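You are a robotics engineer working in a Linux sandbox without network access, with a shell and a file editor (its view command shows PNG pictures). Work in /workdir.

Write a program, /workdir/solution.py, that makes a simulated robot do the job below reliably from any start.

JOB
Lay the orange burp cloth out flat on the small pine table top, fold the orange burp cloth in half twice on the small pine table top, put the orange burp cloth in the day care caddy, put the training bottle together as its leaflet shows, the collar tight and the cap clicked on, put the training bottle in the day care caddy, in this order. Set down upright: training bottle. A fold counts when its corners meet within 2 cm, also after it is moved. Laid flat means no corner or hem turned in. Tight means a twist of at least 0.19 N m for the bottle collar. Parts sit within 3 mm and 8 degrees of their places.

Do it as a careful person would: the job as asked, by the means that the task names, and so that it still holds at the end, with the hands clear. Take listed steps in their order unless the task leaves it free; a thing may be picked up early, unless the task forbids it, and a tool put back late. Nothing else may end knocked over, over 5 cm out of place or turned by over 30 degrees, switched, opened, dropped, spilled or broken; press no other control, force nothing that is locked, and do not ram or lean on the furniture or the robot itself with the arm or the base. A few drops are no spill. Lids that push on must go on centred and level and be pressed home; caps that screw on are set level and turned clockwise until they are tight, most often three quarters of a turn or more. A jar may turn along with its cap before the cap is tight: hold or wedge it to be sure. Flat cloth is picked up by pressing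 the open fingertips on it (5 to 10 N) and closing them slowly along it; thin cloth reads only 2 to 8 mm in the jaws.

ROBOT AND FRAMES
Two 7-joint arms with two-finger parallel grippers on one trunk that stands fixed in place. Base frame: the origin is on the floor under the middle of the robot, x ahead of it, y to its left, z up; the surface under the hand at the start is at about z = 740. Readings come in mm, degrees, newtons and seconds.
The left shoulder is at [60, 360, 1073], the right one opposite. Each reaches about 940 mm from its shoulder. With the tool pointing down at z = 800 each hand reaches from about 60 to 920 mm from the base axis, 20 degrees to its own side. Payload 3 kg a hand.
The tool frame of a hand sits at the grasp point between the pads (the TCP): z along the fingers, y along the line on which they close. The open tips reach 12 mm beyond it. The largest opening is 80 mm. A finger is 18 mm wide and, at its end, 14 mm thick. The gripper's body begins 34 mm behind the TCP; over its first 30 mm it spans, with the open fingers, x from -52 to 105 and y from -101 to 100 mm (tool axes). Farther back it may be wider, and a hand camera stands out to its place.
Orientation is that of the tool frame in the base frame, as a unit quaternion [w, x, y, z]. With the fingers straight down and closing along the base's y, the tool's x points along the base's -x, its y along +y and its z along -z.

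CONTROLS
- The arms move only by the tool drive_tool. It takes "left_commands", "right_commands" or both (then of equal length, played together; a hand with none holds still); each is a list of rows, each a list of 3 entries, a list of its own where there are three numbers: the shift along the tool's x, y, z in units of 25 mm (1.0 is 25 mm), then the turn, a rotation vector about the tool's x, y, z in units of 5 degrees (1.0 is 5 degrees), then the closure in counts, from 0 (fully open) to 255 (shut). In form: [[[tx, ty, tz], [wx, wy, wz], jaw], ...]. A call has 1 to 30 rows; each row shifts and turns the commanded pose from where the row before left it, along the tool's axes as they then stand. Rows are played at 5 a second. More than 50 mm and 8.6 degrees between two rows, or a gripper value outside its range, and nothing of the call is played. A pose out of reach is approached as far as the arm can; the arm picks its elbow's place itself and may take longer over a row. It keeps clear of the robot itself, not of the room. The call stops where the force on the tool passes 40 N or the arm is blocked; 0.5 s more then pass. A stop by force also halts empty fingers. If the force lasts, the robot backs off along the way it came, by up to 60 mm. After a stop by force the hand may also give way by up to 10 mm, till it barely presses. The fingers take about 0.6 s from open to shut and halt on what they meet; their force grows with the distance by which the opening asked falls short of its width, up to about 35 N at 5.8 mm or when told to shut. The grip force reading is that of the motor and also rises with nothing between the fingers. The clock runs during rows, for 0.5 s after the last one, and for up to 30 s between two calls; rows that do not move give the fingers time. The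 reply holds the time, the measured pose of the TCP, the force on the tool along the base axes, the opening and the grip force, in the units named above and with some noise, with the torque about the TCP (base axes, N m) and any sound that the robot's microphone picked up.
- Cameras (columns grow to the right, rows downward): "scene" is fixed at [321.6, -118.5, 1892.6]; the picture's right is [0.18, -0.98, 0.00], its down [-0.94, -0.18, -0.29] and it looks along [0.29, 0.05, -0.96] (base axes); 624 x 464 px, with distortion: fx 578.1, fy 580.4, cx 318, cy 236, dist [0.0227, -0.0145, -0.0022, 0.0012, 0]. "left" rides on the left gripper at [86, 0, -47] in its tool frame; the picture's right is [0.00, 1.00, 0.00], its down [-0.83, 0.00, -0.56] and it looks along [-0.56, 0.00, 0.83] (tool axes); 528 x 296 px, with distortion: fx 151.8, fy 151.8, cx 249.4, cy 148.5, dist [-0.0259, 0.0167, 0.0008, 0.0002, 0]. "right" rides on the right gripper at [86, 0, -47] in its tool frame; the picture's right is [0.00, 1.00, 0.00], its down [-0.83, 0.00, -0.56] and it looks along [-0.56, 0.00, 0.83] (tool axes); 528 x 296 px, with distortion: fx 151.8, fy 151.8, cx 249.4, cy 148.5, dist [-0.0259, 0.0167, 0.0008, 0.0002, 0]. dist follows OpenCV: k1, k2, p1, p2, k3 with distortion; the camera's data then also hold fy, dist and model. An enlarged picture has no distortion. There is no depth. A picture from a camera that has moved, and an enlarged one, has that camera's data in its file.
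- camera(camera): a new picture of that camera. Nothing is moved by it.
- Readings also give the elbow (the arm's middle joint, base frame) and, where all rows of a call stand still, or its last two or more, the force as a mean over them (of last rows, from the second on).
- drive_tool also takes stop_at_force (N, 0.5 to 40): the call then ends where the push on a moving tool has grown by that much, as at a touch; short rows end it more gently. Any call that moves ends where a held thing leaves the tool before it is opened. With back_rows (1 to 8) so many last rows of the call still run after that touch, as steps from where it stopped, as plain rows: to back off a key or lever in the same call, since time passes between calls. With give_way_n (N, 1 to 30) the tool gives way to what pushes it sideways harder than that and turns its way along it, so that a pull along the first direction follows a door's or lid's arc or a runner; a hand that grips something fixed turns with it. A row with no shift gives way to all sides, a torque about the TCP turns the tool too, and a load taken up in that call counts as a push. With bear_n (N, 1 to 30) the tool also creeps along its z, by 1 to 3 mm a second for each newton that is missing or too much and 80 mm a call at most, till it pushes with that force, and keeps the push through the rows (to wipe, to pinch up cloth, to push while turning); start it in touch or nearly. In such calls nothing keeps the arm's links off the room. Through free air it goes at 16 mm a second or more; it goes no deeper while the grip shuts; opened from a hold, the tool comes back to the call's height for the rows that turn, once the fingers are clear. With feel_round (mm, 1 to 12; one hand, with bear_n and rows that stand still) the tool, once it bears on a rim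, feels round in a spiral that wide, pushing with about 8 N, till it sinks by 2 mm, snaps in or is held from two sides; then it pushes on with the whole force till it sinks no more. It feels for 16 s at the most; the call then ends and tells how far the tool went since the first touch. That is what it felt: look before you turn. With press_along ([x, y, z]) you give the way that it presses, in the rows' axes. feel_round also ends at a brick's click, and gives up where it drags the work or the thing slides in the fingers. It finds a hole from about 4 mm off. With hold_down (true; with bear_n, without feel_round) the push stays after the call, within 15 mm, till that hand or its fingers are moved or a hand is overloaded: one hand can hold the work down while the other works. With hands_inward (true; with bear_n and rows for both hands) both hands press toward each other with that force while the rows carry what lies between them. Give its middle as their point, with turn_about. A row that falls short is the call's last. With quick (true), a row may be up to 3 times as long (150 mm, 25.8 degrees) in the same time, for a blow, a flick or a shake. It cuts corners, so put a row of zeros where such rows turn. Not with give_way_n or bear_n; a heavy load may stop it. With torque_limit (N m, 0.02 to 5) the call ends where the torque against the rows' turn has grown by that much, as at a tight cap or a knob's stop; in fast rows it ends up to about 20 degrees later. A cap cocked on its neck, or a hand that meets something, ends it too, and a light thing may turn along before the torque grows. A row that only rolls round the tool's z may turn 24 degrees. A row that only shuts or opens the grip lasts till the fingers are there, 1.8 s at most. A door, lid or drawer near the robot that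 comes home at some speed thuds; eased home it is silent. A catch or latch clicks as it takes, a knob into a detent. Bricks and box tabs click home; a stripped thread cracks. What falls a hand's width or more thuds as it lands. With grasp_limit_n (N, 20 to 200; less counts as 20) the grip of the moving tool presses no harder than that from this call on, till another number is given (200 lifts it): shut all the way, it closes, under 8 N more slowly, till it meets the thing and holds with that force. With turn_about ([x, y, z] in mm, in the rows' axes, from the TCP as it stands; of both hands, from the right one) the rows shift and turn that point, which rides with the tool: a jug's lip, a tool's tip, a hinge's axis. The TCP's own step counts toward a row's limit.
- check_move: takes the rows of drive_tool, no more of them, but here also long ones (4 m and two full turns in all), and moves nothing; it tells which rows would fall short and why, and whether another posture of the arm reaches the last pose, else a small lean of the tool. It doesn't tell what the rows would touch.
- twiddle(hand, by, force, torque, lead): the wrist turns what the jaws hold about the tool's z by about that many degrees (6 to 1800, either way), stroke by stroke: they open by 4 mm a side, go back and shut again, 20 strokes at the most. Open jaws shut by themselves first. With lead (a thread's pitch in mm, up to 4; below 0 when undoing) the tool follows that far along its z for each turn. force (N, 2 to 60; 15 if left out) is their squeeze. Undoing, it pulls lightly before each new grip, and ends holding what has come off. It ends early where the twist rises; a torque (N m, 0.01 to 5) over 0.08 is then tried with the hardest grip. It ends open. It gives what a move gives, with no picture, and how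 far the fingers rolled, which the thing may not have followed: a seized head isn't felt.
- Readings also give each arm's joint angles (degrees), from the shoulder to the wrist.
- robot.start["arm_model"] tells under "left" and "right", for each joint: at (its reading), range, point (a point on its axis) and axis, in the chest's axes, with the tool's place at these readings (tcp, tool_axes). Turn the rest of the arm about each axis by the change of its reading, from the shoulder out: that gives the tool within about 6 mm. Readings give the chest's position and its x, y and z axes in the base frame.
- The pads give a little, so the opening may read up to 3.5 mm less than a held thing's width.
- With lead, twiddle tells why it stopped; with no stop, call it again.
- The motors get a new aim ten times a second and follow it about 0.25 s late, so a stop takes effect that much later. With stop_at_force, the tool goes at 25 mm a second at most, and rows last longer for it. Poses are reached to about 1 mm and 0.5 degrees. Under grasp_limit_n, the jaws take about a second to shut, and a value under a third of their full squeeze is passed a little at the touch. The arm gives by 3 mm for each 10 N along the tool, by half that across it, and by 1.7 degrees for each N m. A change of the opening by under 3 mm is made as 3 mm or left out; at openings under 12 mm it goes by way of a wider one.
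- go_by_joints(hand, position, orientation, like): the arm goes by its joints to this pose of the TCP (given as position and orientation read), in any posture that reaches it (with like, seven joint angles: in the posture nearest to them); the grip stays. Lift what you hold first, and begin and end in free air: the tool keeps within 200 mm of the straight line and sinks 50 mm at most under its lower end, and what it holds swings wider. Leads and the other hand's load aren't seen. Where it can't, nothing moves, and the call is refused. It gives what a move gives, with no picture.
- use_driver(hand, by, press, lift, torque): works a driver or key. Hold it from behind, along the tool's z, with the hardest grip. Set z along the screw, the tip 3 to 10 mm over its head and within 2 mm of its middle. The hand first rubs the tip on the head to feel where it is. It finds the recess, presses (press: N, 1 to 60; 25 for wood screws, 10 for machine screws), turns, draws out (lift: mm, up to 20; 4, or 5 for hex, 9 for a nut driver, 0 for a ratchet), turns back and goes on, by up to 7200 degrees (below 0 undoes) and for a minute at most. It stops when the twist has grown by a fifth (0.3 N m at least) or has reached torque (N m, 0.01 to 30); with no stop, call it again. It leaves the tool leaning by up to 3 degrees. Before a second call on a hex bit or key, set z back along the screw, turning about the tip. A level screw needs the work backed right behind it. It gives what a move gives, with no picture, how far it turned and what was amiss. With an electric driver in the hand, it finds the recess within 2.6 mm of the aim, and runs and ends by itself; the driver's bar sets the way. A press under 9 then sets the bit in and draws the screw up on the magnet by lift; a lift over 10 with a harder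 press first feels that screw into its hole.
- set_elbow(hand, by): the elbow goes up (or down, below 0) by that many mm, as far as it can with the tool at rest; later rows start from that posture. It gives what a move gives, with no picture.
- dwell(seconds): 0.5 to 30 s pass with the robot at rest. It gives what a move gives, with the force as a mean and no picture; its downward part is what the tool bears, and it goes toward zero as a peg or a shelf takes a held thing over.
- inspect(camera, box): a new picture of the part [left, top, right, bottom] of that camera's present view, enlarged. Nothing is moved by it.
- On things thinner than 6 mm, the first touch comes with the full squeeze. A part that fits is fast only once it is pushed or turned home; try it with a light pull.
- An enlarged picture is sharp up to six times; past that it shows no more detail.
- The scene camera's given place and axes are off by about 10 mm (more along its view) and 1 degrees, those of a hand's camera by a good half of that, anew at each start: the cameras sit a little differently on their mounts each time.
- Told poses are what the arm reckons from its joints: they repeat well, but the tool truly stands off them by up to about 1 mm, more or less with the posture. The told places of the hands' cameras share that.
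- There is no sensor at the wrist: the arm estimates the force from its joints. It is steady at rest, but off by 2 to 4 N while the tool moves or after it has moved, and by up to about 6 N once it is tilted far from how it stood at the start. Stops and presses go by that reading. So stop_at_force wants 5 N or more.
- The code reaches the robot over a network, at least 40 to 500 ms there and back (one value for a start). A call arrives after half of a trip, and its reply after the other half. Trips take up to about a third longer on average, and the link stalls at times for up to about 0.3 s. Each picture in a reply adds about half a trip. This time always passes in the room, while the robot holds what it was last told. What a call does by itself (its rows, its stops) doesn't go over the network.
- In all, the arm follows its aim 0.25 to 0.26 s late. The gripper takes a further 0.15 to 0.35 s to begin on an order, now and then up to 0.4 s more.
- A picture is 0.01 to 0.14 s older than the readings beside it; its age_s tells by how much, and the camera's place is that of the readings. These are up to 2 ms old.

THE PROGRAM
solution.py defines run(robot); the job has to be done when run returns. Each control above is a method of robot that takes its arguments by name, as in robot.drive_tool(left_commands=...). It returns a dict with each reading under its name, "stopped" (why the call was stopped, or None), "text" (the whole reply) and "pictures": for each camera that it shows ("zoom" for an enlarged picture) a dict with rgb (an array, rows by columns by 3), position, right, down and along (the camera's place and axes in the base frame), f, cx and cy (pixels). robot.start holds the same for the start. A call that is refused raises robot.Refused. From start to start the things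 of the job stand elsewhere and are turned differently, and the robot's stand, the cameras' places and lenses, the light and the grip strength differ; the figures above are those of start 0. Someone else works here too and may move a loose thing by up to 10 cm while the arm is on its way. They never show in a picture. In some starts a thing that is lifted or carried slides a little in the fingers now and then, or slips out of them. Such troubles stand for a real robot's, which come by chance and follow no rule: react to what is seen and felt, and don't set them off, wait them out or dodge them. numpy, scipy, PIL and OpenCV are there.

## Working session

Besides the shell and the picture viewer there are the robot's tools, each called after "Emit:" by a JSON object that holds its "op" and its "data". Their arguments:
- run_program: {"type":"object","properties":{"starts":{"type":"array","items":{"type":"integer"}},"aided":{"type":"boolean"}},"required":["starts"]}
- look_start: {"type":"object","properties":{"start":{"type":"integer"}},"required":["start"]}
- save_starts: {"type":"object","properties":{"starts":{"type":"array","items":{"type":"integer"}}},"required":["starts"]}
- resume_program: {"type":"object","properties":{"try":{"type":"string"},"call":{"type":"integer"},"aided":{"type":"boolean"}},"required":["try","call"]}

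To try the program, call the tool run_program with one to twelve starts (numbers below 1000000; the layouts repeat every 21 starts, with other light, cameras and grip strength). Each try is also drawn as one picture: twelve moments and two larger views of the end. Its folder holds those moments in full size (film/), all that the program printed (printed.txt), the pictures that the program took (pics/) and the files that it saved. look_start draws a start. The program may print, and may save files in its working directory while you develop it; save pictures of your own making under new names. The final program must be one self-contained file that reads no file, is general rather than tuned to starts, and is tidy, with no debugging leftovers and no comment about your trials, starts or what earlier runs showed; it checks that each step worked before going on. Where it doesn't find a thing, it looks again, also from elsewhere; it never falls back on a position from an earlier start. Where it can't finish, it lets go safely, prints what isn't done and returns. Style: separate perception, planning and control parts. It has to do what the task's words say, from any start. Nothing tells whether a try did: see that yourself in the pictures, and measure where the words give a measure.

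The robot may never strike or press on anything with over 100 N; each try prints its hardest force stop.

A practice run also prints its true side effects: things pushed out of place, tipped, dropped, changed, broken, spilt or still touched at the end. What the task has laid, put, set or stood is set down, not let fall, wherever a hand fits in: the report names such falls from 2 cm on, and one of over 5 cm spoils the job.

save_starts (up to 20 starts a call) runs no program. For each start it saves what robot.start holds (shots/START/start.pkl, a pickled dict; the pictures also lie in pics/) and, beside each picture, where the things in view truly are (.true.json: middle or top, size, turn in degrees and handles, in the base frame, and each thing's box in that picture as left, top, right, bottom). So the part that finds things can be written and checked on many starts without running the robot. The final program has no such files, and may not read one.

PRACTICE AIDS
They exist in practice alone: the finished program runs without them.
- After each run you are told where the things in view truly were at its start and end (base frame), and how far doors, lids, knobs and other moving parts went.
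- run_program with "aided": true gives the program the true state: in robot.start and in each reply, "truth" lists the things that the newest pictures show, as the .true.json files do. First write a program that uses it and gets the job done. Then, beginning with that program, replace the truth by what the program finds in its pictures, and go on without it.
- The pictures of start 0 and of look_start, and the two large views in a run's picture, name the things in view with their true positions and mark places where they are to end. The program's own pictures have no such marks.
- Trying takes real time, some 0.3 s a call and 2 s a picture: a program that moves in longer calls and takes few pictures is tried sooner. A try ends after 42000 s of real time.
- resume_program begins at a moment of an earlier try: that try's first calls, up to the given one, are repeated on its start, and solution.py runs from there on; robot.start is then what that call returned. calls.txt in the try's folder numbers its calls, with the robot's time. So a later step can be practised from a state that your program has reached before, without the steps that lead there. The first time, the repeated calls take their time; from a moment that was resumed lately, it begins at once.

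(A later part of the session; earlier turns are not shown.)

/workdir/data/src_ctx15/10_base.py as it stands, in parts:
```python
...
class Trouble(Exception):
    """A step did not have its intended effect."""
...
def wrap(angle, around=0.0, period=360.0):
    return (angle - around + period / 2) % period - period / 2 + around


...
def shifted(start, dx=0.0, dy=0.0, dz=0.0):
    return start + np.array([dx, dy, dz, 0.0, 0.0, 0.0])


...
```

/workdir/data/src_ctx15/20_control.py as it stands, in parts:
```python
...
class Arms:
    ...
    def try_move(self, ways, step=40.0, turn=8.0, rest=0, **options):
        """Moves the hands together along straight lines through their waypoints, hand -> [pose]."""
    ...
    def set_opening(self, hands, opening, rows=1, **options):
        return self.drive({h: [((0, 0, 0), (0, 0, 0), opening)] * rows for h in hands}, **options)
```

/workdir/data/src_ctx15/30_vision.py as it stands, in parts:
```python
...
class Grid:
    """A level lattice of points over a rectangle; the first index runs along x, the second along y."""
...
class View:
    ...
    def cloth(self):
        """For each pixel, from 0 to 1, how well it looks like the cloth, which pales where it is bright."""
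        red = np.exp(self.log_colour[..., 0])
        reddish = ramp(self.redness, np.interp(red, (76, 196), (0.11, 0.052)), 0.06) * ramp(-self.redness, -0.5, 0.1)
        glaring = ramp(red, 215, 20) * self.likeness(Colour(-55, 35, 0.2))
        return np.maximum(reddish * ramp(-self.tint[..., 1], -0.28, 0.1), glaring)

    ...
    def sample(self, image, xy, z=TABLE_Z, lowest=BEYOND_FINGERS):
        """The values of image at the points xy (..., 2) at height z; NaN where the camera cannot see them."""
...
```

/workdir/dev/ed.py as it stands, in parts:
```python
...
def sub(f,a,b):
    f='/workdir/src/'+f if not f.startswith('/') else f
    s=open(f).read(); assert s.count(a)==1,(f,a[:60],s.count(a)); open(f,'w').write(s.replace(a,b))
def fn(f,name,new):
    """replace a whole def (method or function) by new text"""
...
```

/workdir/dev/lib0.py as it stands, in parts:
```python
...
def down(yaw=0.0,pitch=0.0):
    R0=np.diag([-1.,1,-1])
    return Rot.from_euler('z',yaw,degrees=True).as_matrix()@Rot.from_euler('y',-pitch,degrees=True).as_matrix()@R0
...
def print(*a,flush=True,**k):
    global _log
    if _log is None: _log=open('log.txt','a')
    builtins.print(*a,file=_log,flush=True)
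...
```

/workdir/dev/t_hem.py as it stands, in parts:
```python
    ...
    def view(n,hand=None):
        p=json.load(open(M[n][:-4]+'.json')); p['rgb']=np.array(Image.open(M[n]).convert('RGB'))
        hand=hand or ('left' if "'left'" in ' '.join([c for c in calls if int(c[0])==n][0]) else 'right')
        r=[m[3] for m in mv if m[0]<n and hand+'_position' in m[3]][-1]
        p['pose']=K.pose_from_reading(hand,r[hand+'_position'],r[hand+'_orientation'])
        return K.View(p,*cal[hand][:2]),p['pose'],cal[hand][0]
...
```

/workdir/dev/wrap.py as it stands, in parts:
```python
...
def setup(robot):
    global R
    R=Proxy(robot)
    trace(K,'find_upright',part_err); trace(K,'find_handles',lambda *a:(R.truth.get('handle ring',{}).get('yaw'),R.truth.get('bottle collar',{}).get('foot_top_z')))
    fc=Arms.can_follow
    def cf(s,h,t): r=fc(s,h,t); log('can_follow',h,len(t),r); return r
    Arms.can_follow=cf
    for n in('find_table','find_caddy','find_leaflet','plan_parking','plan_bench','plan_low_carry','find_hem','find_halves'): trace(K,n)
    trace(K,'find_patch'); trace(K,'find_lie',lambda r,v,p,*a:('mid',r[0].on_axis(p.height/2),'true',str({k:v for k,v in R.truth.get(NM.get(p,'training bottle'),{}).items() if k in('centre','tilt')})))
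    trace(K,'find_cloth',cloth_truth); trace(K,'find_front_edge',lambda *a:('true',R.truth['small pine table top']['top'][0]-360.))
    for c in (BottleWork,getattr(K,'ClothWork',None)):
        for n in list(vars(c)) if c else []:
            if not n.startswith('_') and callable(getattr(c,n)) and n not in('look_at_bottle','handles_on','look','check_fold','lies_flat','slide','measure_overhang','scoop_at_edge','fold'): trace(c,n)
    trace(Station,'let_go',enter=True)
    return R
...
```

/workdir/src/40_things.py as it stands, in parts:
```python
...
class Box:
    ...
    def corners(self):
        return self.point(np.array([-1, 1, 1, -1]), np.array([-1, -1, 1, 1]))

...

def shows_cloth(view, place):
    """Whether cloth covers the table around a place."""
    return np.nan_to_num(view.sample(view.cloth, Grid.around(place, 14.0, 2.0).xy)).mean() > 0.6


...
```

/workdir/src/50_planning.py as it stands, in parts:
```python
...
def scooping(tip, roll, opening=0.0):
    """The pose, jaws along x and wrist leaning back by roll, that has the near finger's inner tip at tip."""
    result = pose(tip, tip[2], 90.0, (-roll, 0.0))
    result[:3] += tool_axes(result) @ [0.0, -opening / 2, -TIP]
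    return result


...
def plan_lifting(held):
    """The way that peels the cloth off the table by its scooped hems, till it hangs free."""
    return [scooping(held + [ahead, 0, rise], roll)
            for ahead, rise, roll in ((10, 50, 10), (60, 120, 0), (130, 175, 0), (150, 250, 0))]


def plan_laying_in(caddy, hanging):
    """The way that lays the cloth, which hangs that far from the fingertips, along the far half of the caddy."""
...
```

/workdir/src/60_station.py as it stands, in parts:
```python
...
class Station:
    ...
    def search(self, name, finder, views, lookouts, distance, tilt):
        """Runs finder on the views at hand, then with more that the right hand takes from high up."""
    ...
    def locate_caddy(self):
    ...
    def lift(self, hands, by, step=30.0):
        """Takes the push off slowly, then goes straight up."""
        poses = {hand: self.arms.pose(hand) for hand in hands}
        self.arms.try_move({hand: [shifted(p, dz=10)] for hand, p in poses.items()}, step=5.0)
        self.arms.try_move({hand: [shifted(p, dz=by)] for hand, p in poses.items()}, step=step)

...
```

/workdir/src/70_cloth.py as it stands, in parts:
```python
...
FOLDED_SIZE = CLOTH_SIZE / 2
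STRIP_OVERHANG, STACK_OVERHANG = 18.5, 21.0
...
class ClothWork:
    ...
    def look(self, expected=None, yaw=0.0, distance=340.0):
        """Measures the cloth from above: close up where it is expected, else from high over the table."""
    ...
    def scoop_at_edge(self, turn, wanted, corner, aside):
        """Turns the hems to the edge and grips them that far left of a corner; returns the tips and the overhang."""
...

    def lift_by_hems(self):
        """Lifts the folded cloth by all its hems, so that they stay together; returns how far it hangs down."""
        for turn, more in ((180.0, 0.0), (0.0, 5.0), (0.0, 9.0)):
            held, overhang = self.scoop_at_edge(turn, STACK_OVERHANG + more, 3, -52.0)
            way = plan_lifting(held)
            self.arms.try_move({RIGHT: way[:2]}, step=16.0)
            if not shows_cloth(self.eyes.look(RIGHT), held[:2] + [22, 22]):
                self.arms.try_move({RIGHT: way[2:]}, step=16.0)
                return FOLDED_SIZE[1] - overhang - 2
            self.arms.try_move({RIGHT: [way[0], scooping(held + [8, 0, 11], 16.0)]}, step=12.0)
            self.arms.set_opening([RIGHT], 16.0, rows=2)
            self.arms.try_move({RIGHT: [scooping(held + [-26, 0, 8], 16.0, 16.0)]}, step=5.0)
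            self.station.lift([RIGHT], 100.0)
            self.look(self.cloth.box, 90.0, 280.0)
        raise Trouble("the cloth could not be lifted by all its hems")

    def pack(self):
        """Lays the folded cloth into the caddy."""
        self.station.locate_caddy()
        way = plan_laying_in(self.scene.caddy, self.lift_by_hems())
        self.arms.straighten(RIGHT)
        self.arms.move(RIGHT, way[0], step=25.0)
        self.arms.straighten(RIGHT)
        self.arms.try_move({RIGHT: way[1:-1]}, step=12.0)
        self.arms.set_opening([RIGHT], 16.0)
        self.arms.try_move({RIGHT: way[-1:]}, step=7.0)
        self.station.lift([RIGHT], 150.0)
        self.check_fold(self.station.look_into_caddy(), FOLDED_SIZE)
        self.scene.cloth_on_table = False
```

```bash
cd /workdir/dev; cat > /tmp/e.py <<'EOF'
from ed import *
fn('40_things.py','shows_cloth','''
def cloth_cover(view, low, high):
    """The share of a rectangle of the table that cloth covers."""
    return np.nan_to_num(view.sample(view.cloth, Grid(low, high, 2.0).xy)).mean()
''')
fn('70_cloth.py','lift_by_hems','''
    def lift_by_hems(self):
        """Lifts the folded cloth by all its hems, so that they stay together; returns how far it hangs down."""
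        for turn, wanted in ((180.0, STACK_OVERHANG), (0.0, STACK_OVERHANG + 4)):
            held, overhang = self.scoop_at_edge(turn, wanted, 3, -52.0)
            way, corner = plan_lifting(held), np.array([self.scene.front, self.cloth.corners[0, 1]])
            self.arms.try_move({RIGHT: way[:2]}, step=16.0)
            if cloth_cover(self.eyes.look(RIGHT), corner + [14, 14], corner + [40, 60]) < 0.8:
                self.arms.try_move({RIGHT: way[2:]}, step=16.0)
                return FOLDED_SIZE[1] - overhang - 2
            self.arms.try_move({RIGHT: [shifted(way[0], dx=22), scooping(held + [30, 0, 11], 16.0)]}, step=12.0)
            self.arms.set_opening([RIGHT], 16.0, rows=2)
            self.arms.try_move({RIGHT: [scooping(held + [0, 0, 11], 16.0, 16.0)]}, step=5.0)
            self.station.lift([RIGHT], 100.0)
            self.look(self.cloth.box, 90.0, 280.0)
        raise Trouble("the cloth could not be lifted by all its hems")
''')
sub('/workdir/dev/wrap.py',"'find_hem','find_halves')","'find_hem','find_halves','cloth_cover')")
EOF
python /tmp/e.py 2>&1 || PYTHONPATH=. python /tmp/e.py; cd ..; grep -n "shows_cloth\|cloth_cover" src/*.py; dev/use.sh cl; python dev/q.py 156_start278 fold2 "K.STACK_OVERHANG=17;c.look(Box(np.array([520.,-60]),FOLDED_SIZE[::-1]),90.,280.);c.pack()"
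```

```text
Traceback (most recent call last):
  File "/tmp/e.py", line 1, in <module>
    from ed import *
ModuleNotFoundError: No module named 'ed'
src/40_things.py:341:def cloth_cover(view, low, high):
src/70_cloth.py:225:            if cloth_cover(self.eyes.look(RIGHT), corner + [14, 14], corner + [40, 60]) < 0.8:
```

Emit:
{"op": "resume_program", "data": {"try": "156_start278", "call": 218, "aided": true}}

```text
start 278: the program crashed; ended at 560 s after 115 calls; force stops 0; side effects: none; picture: runs/162_start278/film.png
truly, at the start (base frame, mm): orange burp cloth middle [485.0, -97.0, 751.0], its own corners [[389.0, -194.0, 741.0], [624.0, -265.0, 746.0], [583.0, 4.0, 741.0], [345.0, 69.0, 742.0]], 61% lying open; small pine table top top [610.0, -82.0, 740.0], turned 90.0 degrees; day caddy top [470.0, -395.0, 744.0], turned -90.0 degrees; training bottle middle [489.0, 293.0, 789.0], turned 127.0 degrees; name band middle [617.0, 69.0, 749.0], turned -101.0 degrees; handle ring middle [346.0, 198.0, 757.0], turned -93.0 degrees; air vent middle [348.0, 321.0, 751.0], turned 83.0 degrees; bottle nipple middle [476.0, 174.0, 758.0], turned 34.0 degrees; bottle collar middle [698.0, 290.0, 752.0], turned -43.0 degrees; travel cap middle [695.0, 205.0, 761.0], turned -86.0 degrees; chocolate chip blondie middle [510.0, 483.0, 754.0], turned -93.0 degrees; bottle leaflet middle [849.0, 17.0, 873.0], turned -88.0 degrees; lemon bar middle [400.0, 483.0, 754.0], turned -89.0 degrees; day care caddy middle [470.0, -395.0, 770.0], turned -90.0 degrees; small baking sheet middle [455.0, 520.0, 746.0], turned -90.0 degrees; raspberry bar middle [510.0, 558.0, 754.0], turned -91.0 degrees
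truly, at the end (base frame, mm): orange burp cloth middle [283.0, -59.0, 730.0], its own corners [[241.0, 11.0, 696.0], [248.0, 13.0, 694.0], [238.0, -1.0, 664.0], [247.0, 5.0, 665.0]], 19% lying open; small pine table top top [610.0, -82.0, 740.0], turned 90.0 degrees; training bottle middle [489.0, 293.0, 789.0], turned 127.0 degrees; name band middle [594.0, 180.0, 749.0], turned -12.0 degrees; handle ring middle [346.0, 198.0, 757.0], turned -93.0 degrees; air vent middle [348.0, 321.0, 751.0], turned 83.0 degrees; bottle nipple middle [476.0, 174.0, 758.0], turned 34.0 degrees; bottle collar middle [698.0, 290.0, 752.0], turned -43.0 degrees; travel cap middle [695.0, 205.0, 761.0], turned -86.0 degrees; lemon bar middle [400.0, 483.0, 754.0], turned -89.0 degrees; chocolate chip blondie middle [510.0, 483.0, 754.0], turned -93.0 degrees; small baking sheet middle [455.0, 520.0, 746.0], turned -90.0 degrees; fudge brownie middle [400.0, 558.0, 754.0], turned -87.0 degrees; raspberry bar middle [510.0, 558.0, 754.0], turned -91.0 degrees
Traceback (most recent call last):
  File "/workdir/dev/cl.py", line 11, in run
    try: exec(q['do'],dict(globals(),st=st,c=c,a=a,R=R,pic=pic,sc=sc,P=P))
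         ~~~~^^^^^^^^^^^^^^^^^^^^^^^^^^^^^^^^^^^^^^^^^^^^^^^^^^^^^^^^^^^^^
  File "<string>", line 1, in <module>
  File "/workdir/dev/wrap.py", line 24, in w
    try: r=fn(*a,**k)
           ~~^^^^^^^^
  File "core.py", line 1696, in pack
    way = plan_laying_in(self.scene.caddy, self.lift_by_hems())
                                           ~~~~~~~~~~~~~~~~~^^
  File "/workdir/dev/wrap.py", line 24, in w
    try: r=fn(*a,**k)
           ~~^^^^^^^^
  File "core.py", line 1691, in lift_by_hems
    raise Trouble("the cloth could not be lifted by all its hems")
core.Trouble: the cloth could not be lifted by all its hems
```

```bash
cd /workdir; d=$(ls -d runs/* | tail -1); echo $d; cut -c1-260 $d/steps.log | grep -v "can_follow\|press\|front_edge"
```

```text
runs/162_start278
4 find_cloth [520. -60.] [138. 113.] -> 0.266 Box[520.5 -61.3][198.8 147.1]0.8 [[425,-134],[615,-124],[618,10],[425,10]] TRUE [[599,-126,741],[603,-123,741],[614,-120,743],[616,-124,742]] top 758 0.28 gaps [5, 5, 17]
9 find_caddy Box[609.8 -82.2][720. 935.]0.0 -> Box[ 468.3 -398.9][340. 210.]-0.1
30 find_cloth [332.2 -60. ] [144.4 118.5] -> 0.266 Box[328.9 -61.3][199.9 146.2]1.8 [[234,-134],[427,-130],[425,12],[237,1]] TRUE [[251,3,741],[247,1,741],[236,-4,741],[234,1,738]] top 759 0.27 gaps [4, 6, 17]
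33 find_hem [309.9 -61.3] 180.00 100.00 -> 75.20
33 turn_to_edge 180.00 17 -> 15.20
43 scoop 249.95 -50.55 -> [251.9 -50.5 745. ]
45 cloth_cover [ 263.9 -119.5] [289.9 -73.5] -> 1.00
54 find_cloth [328.9 -61.3] [147.2 121.3] -> 0.247 Box[317.1 -61.7][188.2 143. ]2.8 [[229,-124],[412,-128],[406,10],[231,-1]] TRUE [[239,4,735],[236,2,733],[225,-1,725],[222,3,720]] top 756 0.27 gaps [4, 7, 23]
57 find_hem [310.  -61.7] 180.00 100.00 -> 84.20
71 find_cloth [320.3 -60. ] [139.1 116.5] -> 0.253 Box[320.  -61.1][188.6 143. ]-1.7 [[240,-127],[409,-133],[412,7],[230,9]] TRUE [[246,11,741],[242,9,739],[228,7,732],[225,12,728]] top 756 0.27 gaps [5, 7, 25]
74 find_hem [310.1 -61.1] 180.00 100.00 -> 83.90
89 find_cloth [322.9 -60. ] [139.3 116.5] -> 0.255 Box[321.6 -62.2][189.8 142.6]-1.9 [[230,-119],[411,-134],[416,5],[231,9]] TRUE [[248,11,741],[244,9,740],[230,7,734],[227,12,730]] top 756 0.27 gaps [5, 7, 24]
93 find_hem [310.3 -62.2] 180.00 100.00 -> 83.40
93 turn_to_edge 0.00 21 -> 23.40
103 scoop 250.26 -43.48 -> [252.3 -43.5 745. ]
105 cloth_cover [ 264.3 -105.5] [290.3 -59.5] -> 0.94
115 find_cloth [321.6 -62.2] [142.2 119.4] -> 0.172 Box[303.3 -60.5][129.3 145.3]-0.6 [[245,-133],[362,-133],[367,9],[244,8]] TRUE [[241,11,696],[248,13,694],[238,-1,664],[247,5,665]] top 759 0.19 gaps [8, 11, 35]
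115 ! lift_by_hems the cloth could not be lifted by all its hems
115 ! pack the cloth could not be lifted by all its hems
```

```bash
cd /workdir; d=runs/162_start278; ls $d/pics | grep right.png | tail -6; python - <<'EOF'
from PIL import Image
import glob
f=sorted(glob.glob('/workdir/runs/162_start278/pics/*_right.png'))[-4:]
W=Image.new('RGB',(1600,900))
for i,x in enumerate(f): W.paste(Image.open(x).resize((800,450)),(i%2*800,i//2*450))
W.save('/workdir/view/a.png'); print(f)
EOF
sed -n '/^43 /,/^54 /p' $d/calls.log | cut -c1-200
```

```text
267_right.png
273_right.png
306_right.png
322_right.png
340_right.png
369_right.png
['/workdir/runs/162_start278/pics/306_right.png', '/workdir/runs/162_start278/pics/322_right.png', '/workdir/runs/162_start278/pics/340_right.png', '/workdir/runs/162_start278/pics/369_right.png']
43 452.7 drive_tool {'grasp_limit_n': 200} r[10] [247.8, -49.5, 758.4] F[3.0, -1.5, 5.9] Tz0.02 w2.2 g32.1 E[169, -214, 1344] J[52, 19, 2, 151, -97, 16, 59] ["right joints allow a turn about the tool'
# scoop 249.95 -50.55 -> [251.9 -50.5 745. ]
44 455.5 drive_tool  r[10] [311.8, -51.7, 875.0] F[-0.9, -2.3, 0.0] Tz-0.05 w2.2 g32.0 E[100, -303, 1391] J[32, -2, 19, 157, 2, 26, -41] ["right joints allow a turn about the tool's z of: [160.0, -170
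45 None camera {'camera': 'right'} 
# cloth_cover [ 263.9 -119.5] [289.9 -73.5] -> 1.00
46 458.9 drive_tool  r[11] [278.3, -50.5, 767.3] F[-0.7, -3.3, -0.2] Tz0.26 w2.2 g32.0 E[174, -220, 1345] J[53, 19, -4, 150, -88, 11, 46] ["right joints allow a turn about the tool's z of: [70.0, -250
47 460.5 drive_tool  r[2] [278.5, -50.2, 767.3] F[-0.7, -3.0, -0.3] Tz0.24 w16.3 g0.1 E[174, -220, 1345] J[53, 19, -4, 150, -88, 11, 46] ["right joints allow a turn about the tool's z of: [70.0, -250.
48 462.5 drive_tool  r[5] [256.9, -51.4, 770.8] F[-0.5, -1.0, -1.8] Tz0.06 w16.3 g0.0 E[165, -222, 1349] J[54, 17, -3, 152, -89, 11, 49] ["right joints allow a turn about the tool's z of: [70.0, -260.
49 463.7 drive_tool  r[2] [257.0, -51.2, 780.0] F[-0.4, 1.2, -1.3] Tz-0.1 w16.2 g0.1 E[158, -232, 1357] J[54, 15, -3, 154, -85, 12, 45] ["right joints allow a turn about the tool's z of: [70.0, -250.0
50 465.3 drive_tool  r[4] [256.8, -51.7, 870.9] F[-2.2, -0.9, -1.8] Tz-0.03 w16.2 g0.0 E[84, -322, 1396] J[53, -7, 2, 164, -44, 18, 8] ["right joints allow a turn about the tool's z of: [110.0, -220.0
51 466.7 drive_tool  r[2] [256.7, -51.3, 943.9] F[-1.5, -0.6, 1.0] Tz0.02 w79.8 g0.1 E[39, -395, 1397] J[60, -22, 0, 165, -27, 31, -8] ["right joints allow a turn about the tool's z of: [190.0, -230.0
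52 468.3 drive_tool  r[4] [328.8, 0.1, 944.6] F[-0.1, -2.0, 0.0] Tz0.07 w79.8 g0.2 E[115, -271, 1382] J[61, 4, -4, 131, -13, 64, -25] ["right joints allow a turn about the tool's z of: [140.0, -180.0]
53 469.3 drive_tool  r[1] [329.1, 1.1, 943.8] F[-0.8, -0.4, -0.6] Tz0.15 w79.8 g0.1 E[114, -271, 1383] J[61, 4, -4, 132, -13, 64, -25] ["right joints allow a turn about the tool's z of: [140.0, -180.0
54 None inspect {'camera': 'right', 'box': [127, 42, 367, 177]} 
```

View /workdir/view/a.png

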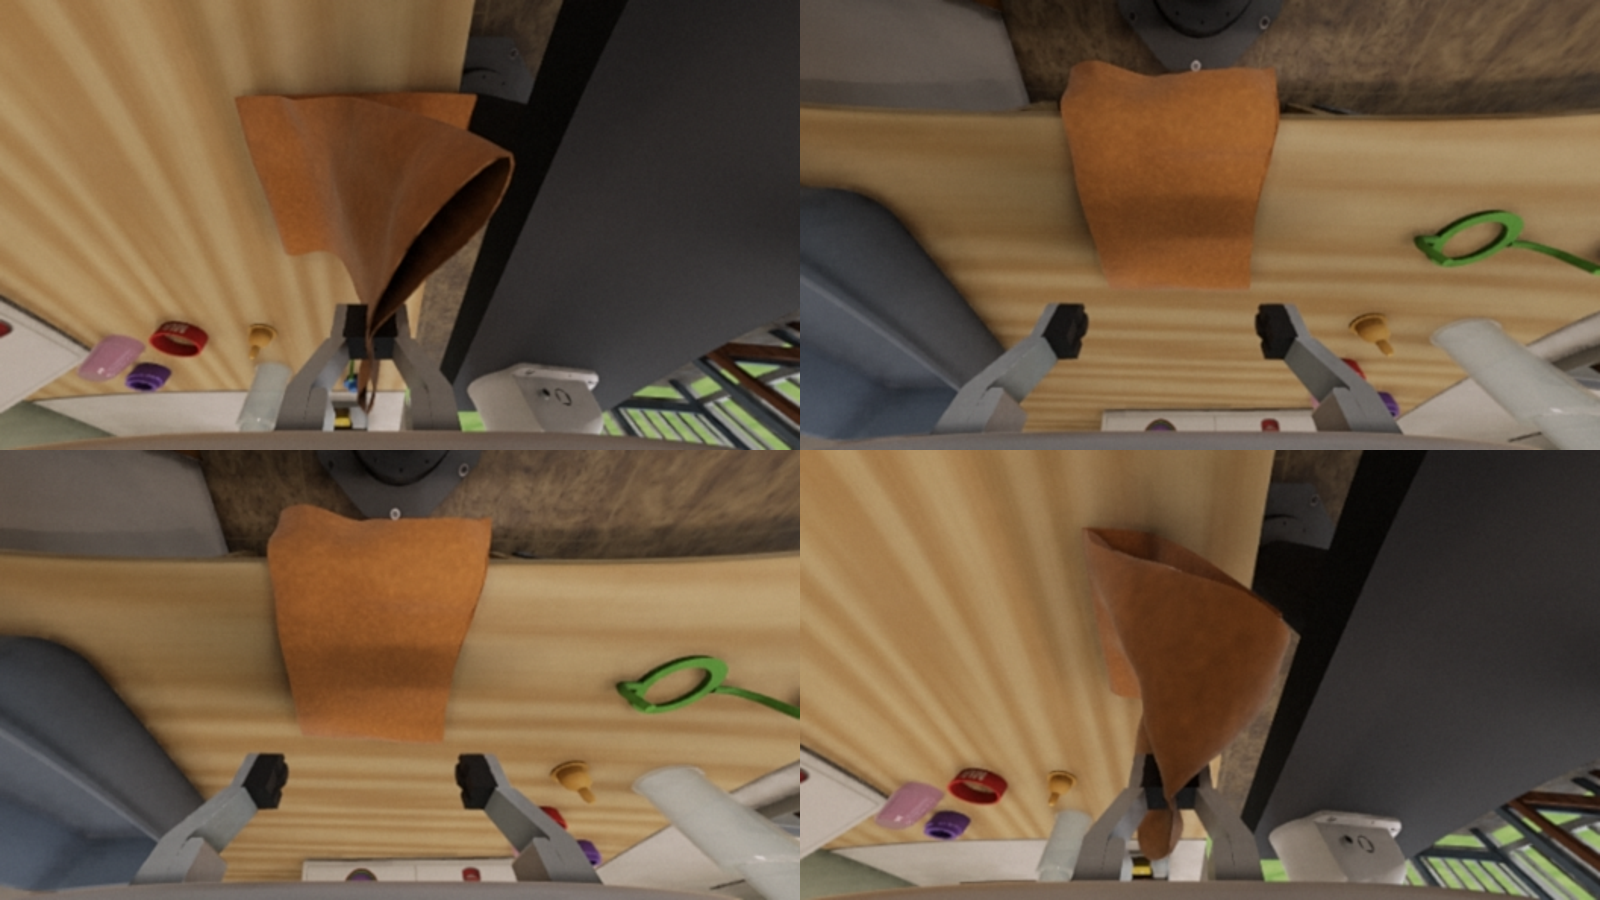

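```bash
cd /workdir; cat dev/fs.py; python - <<'EOF'
import glob,re,numpy as np
rows=[]
for f in sorted(glob.glob('/workdir/runs/1[345]*/steps.log')):
    L=open(f).read().split('\n')
    for i,l in enumerate(L):
        if ' fold_again ->' in l:
            p=[x for x in L[:i] if 'find_cloth' in x and 'TRUE' in x][-1]
            m=re.search(r'Box\[[^\]]*\]\[([^\]]*)\]',p)
            if not m: continue
            s=[float(v) for v in m.group(1).split()]
            C=np.array(eval(re.search(r'TRUE (\S+)',p).group(1)))
            off=(C[[2,3],0].mean()-C[[0,1],0].mean())
            rows.append((off,max(s),f.split('/')[3]))
rows.sort()
print(len(rows)); print(' '.join('%d:%.0f'%r[:2] for r in rows))
EOF
```

```text
import glob,re,sys,json,numpy as np
for d in sorted(sum([glob.glob('/workdir/runs/%s*'%a) for a in sys.argv[1:]],[])):
    try: L=open(d+'/steps.log').read().split('\n'); CL={l.split()[0]:l for l in open(d+'/calls.log') if l[0].isdigit()}
    except Exception: continue
    out=[]; C=None
    for l in L:
        if m:=re.search(r'TRUE (\[\[\S+\]\])',l):
            C=np.array(json.loads(m[1])); b=re.search(r'Box\[[^]]*\]\[([^]]*)\]',l); size=b and [float(x) for x in b[1].split()]
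        if m:=re.search(r'turn_to_edge .*-> (\S+)',l):
            out.append('| oh %4.1f'%float(m[1])+(' len %d/%d'%(size[0],np.linalg.norm(C[1]-C[2])) if ' 90.00 ' in l else '')); Ce=C
        if m:=re.match(r'(\d+) scoop (\S+)',l):
            n=int(m[1]); out.append('in[%s]'%','.join('%d'%(float(m[2])-x) for x in Ce[:,0] if x<float(m[2])+60))
            out+=[''.join(re.search(r' (w\S+) (g\d+)',CL[str(k)]).groups()) for k in(n,n+1) if str(k) in CL and ' w' in CL[str(k)]]
        if re.search(r' (fold_again|pack) ->',l) and C is not None:
            r=(C[2:]-C[:2].mean(0))[:,:2].round().astype(int); out.append('=> %3d,%3d %3d,%3d G%d'%(*r.ravel(),max(np.linalg.norm(a-b) for a in C for b in C))); C=None
    if out: print(d[-12:].replace('_start',' '),*out)
39
-17:195 -13:193 -9:190 -8:192 -8:195 -7:193 -6:194 -3:196 -2:196 -1:195 -1:196 0:195 0:197 0:195 0:196 0:196 1:198 1:198 2:196 2:199 2:195 3:196 3:197 4:196 4:197 4:194 7:196 7:197 8:196 8:198 8:196 8:197 9:198 9:201 10:198 11:201 12:198 13:199 14:199
```

```bash
cd /workdir/dev; cat > /tmp/e.py <<'EOF'
from ed import *
fn('40_things.py','cloth_cover','')
fn('70_cloth.py','lift_by_hems','')
sub('70_cloth.py','''        """Lays the folded cloth into the caddy."""
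        self.station.locate_caddy()
        way = plan_laying_in(self.scene.caddy, self.lift_by_hems())
''','''        """Lifts the folded cloth by all its hems, so that they stay together, and lays it into the caddy."""
        self.station.locate_caddy()
        held, overhang = self.scoop_at_edge(180.0, STACK_OVERHANG, 3, -52.0)
        way = plan_laying_in(self.scene.caddy, FOLDED_SIZE[1] - overhang - 2)
        self.arms.try_move({RIGHT: plan_lifting(held)}, step=16.0)
''')
sub('/workdir/dev/wrap.py',"'find_hem','find_halves','cloth_cover')","'find_hem','find_halves')")
EOF
PYTHONPATH=. python /tmp/e.py; cd ..; sed -n '/packing it/,$p' src/70_cloth.py; sed -n 332,352p src/40_things.py; dev/use.sh whole
```

```text
    # ---------------------------------------------------------------- packing it

    def pack(self):
        """Lifts the folded cloth by all its hems, so that they stay together, and lays it into the caddy."""
        self.station.locate_caddy()
        held, overhang = self.scoop_at_edge(180.0, STACK_OVERHANG, 3, -52.0)
        way = plan_laying_in(self.scene.caddy, FOLDED_SIZE[1] - overhang - 2)
        self.arms.try_move({RIGHT: plan_lifting(held)}, step=16.0)
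        self.arms.straighten(RIGHT)
        self.arms.move(RIGHT, way[0], step=25.0)
        self.arms.straighten(RIGHT)
        self.arms.try_move({RIGHT: way[1:-1]}, step=12.0)
        self.arms.set_opening([RIGHT], 16.0)
        self.arms.try_move({RIGHT: way[-1:]}, step=7.0)
        self.station.lift([RIGHT], 150.0)
        self.check_fold(self.station.look_into_caddy(), FOLDED_SIZE)
        self.scene.cloth_on_table = False
    for inset in (14, 22, 30, 38):
        lanes = np.array([lane(pinch[:2] + inset * heading(pinch[3]), direction + turn, steps, 16.0)
                          for turn in (180.0, 0.0)])
        if np.nan_to_num(view.sample(view.likeness(CADDY), lanes, TABLE_Z + 2, WHOLE_PICTURE)).mean() < 0.03:
            break
    seen = view.sample(view.redness.clip(-0.03, 0.17), lanes, TABLE_Z + 2, WHOLE_PICTURE)
    return [find_step(-profile, steps)[0] for profile in mean_of_seen(seen, 8, axis=1)]


def cloth_has_moved(view, cloth, centre, places):
    """Whether the cloth's outline near centre differs from what it was."""
    grid = Grid.around(centre, 90.0, 3.0)
    seen = cloth_on_grid(view, grid, places)
    known = np.zeros(seen.shape, np.uint8)
    cv2.fillPoly(known, [np.round((cloth.outline - grid.low) / grid.pitch).astype(np.int32)[:, ::-1]], 1)
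    missing = ndimage.binary_erosion(known, iterations=3, border_value=1) & (seen < 0.2)
    extra = ~ndimage.binary_dilation(known, iterations=8) & (seen > 0.8)
    return ndimage.binary_opening(missing | extra, iterations=1).sum() * grid.pitch ** 2 > 500
```

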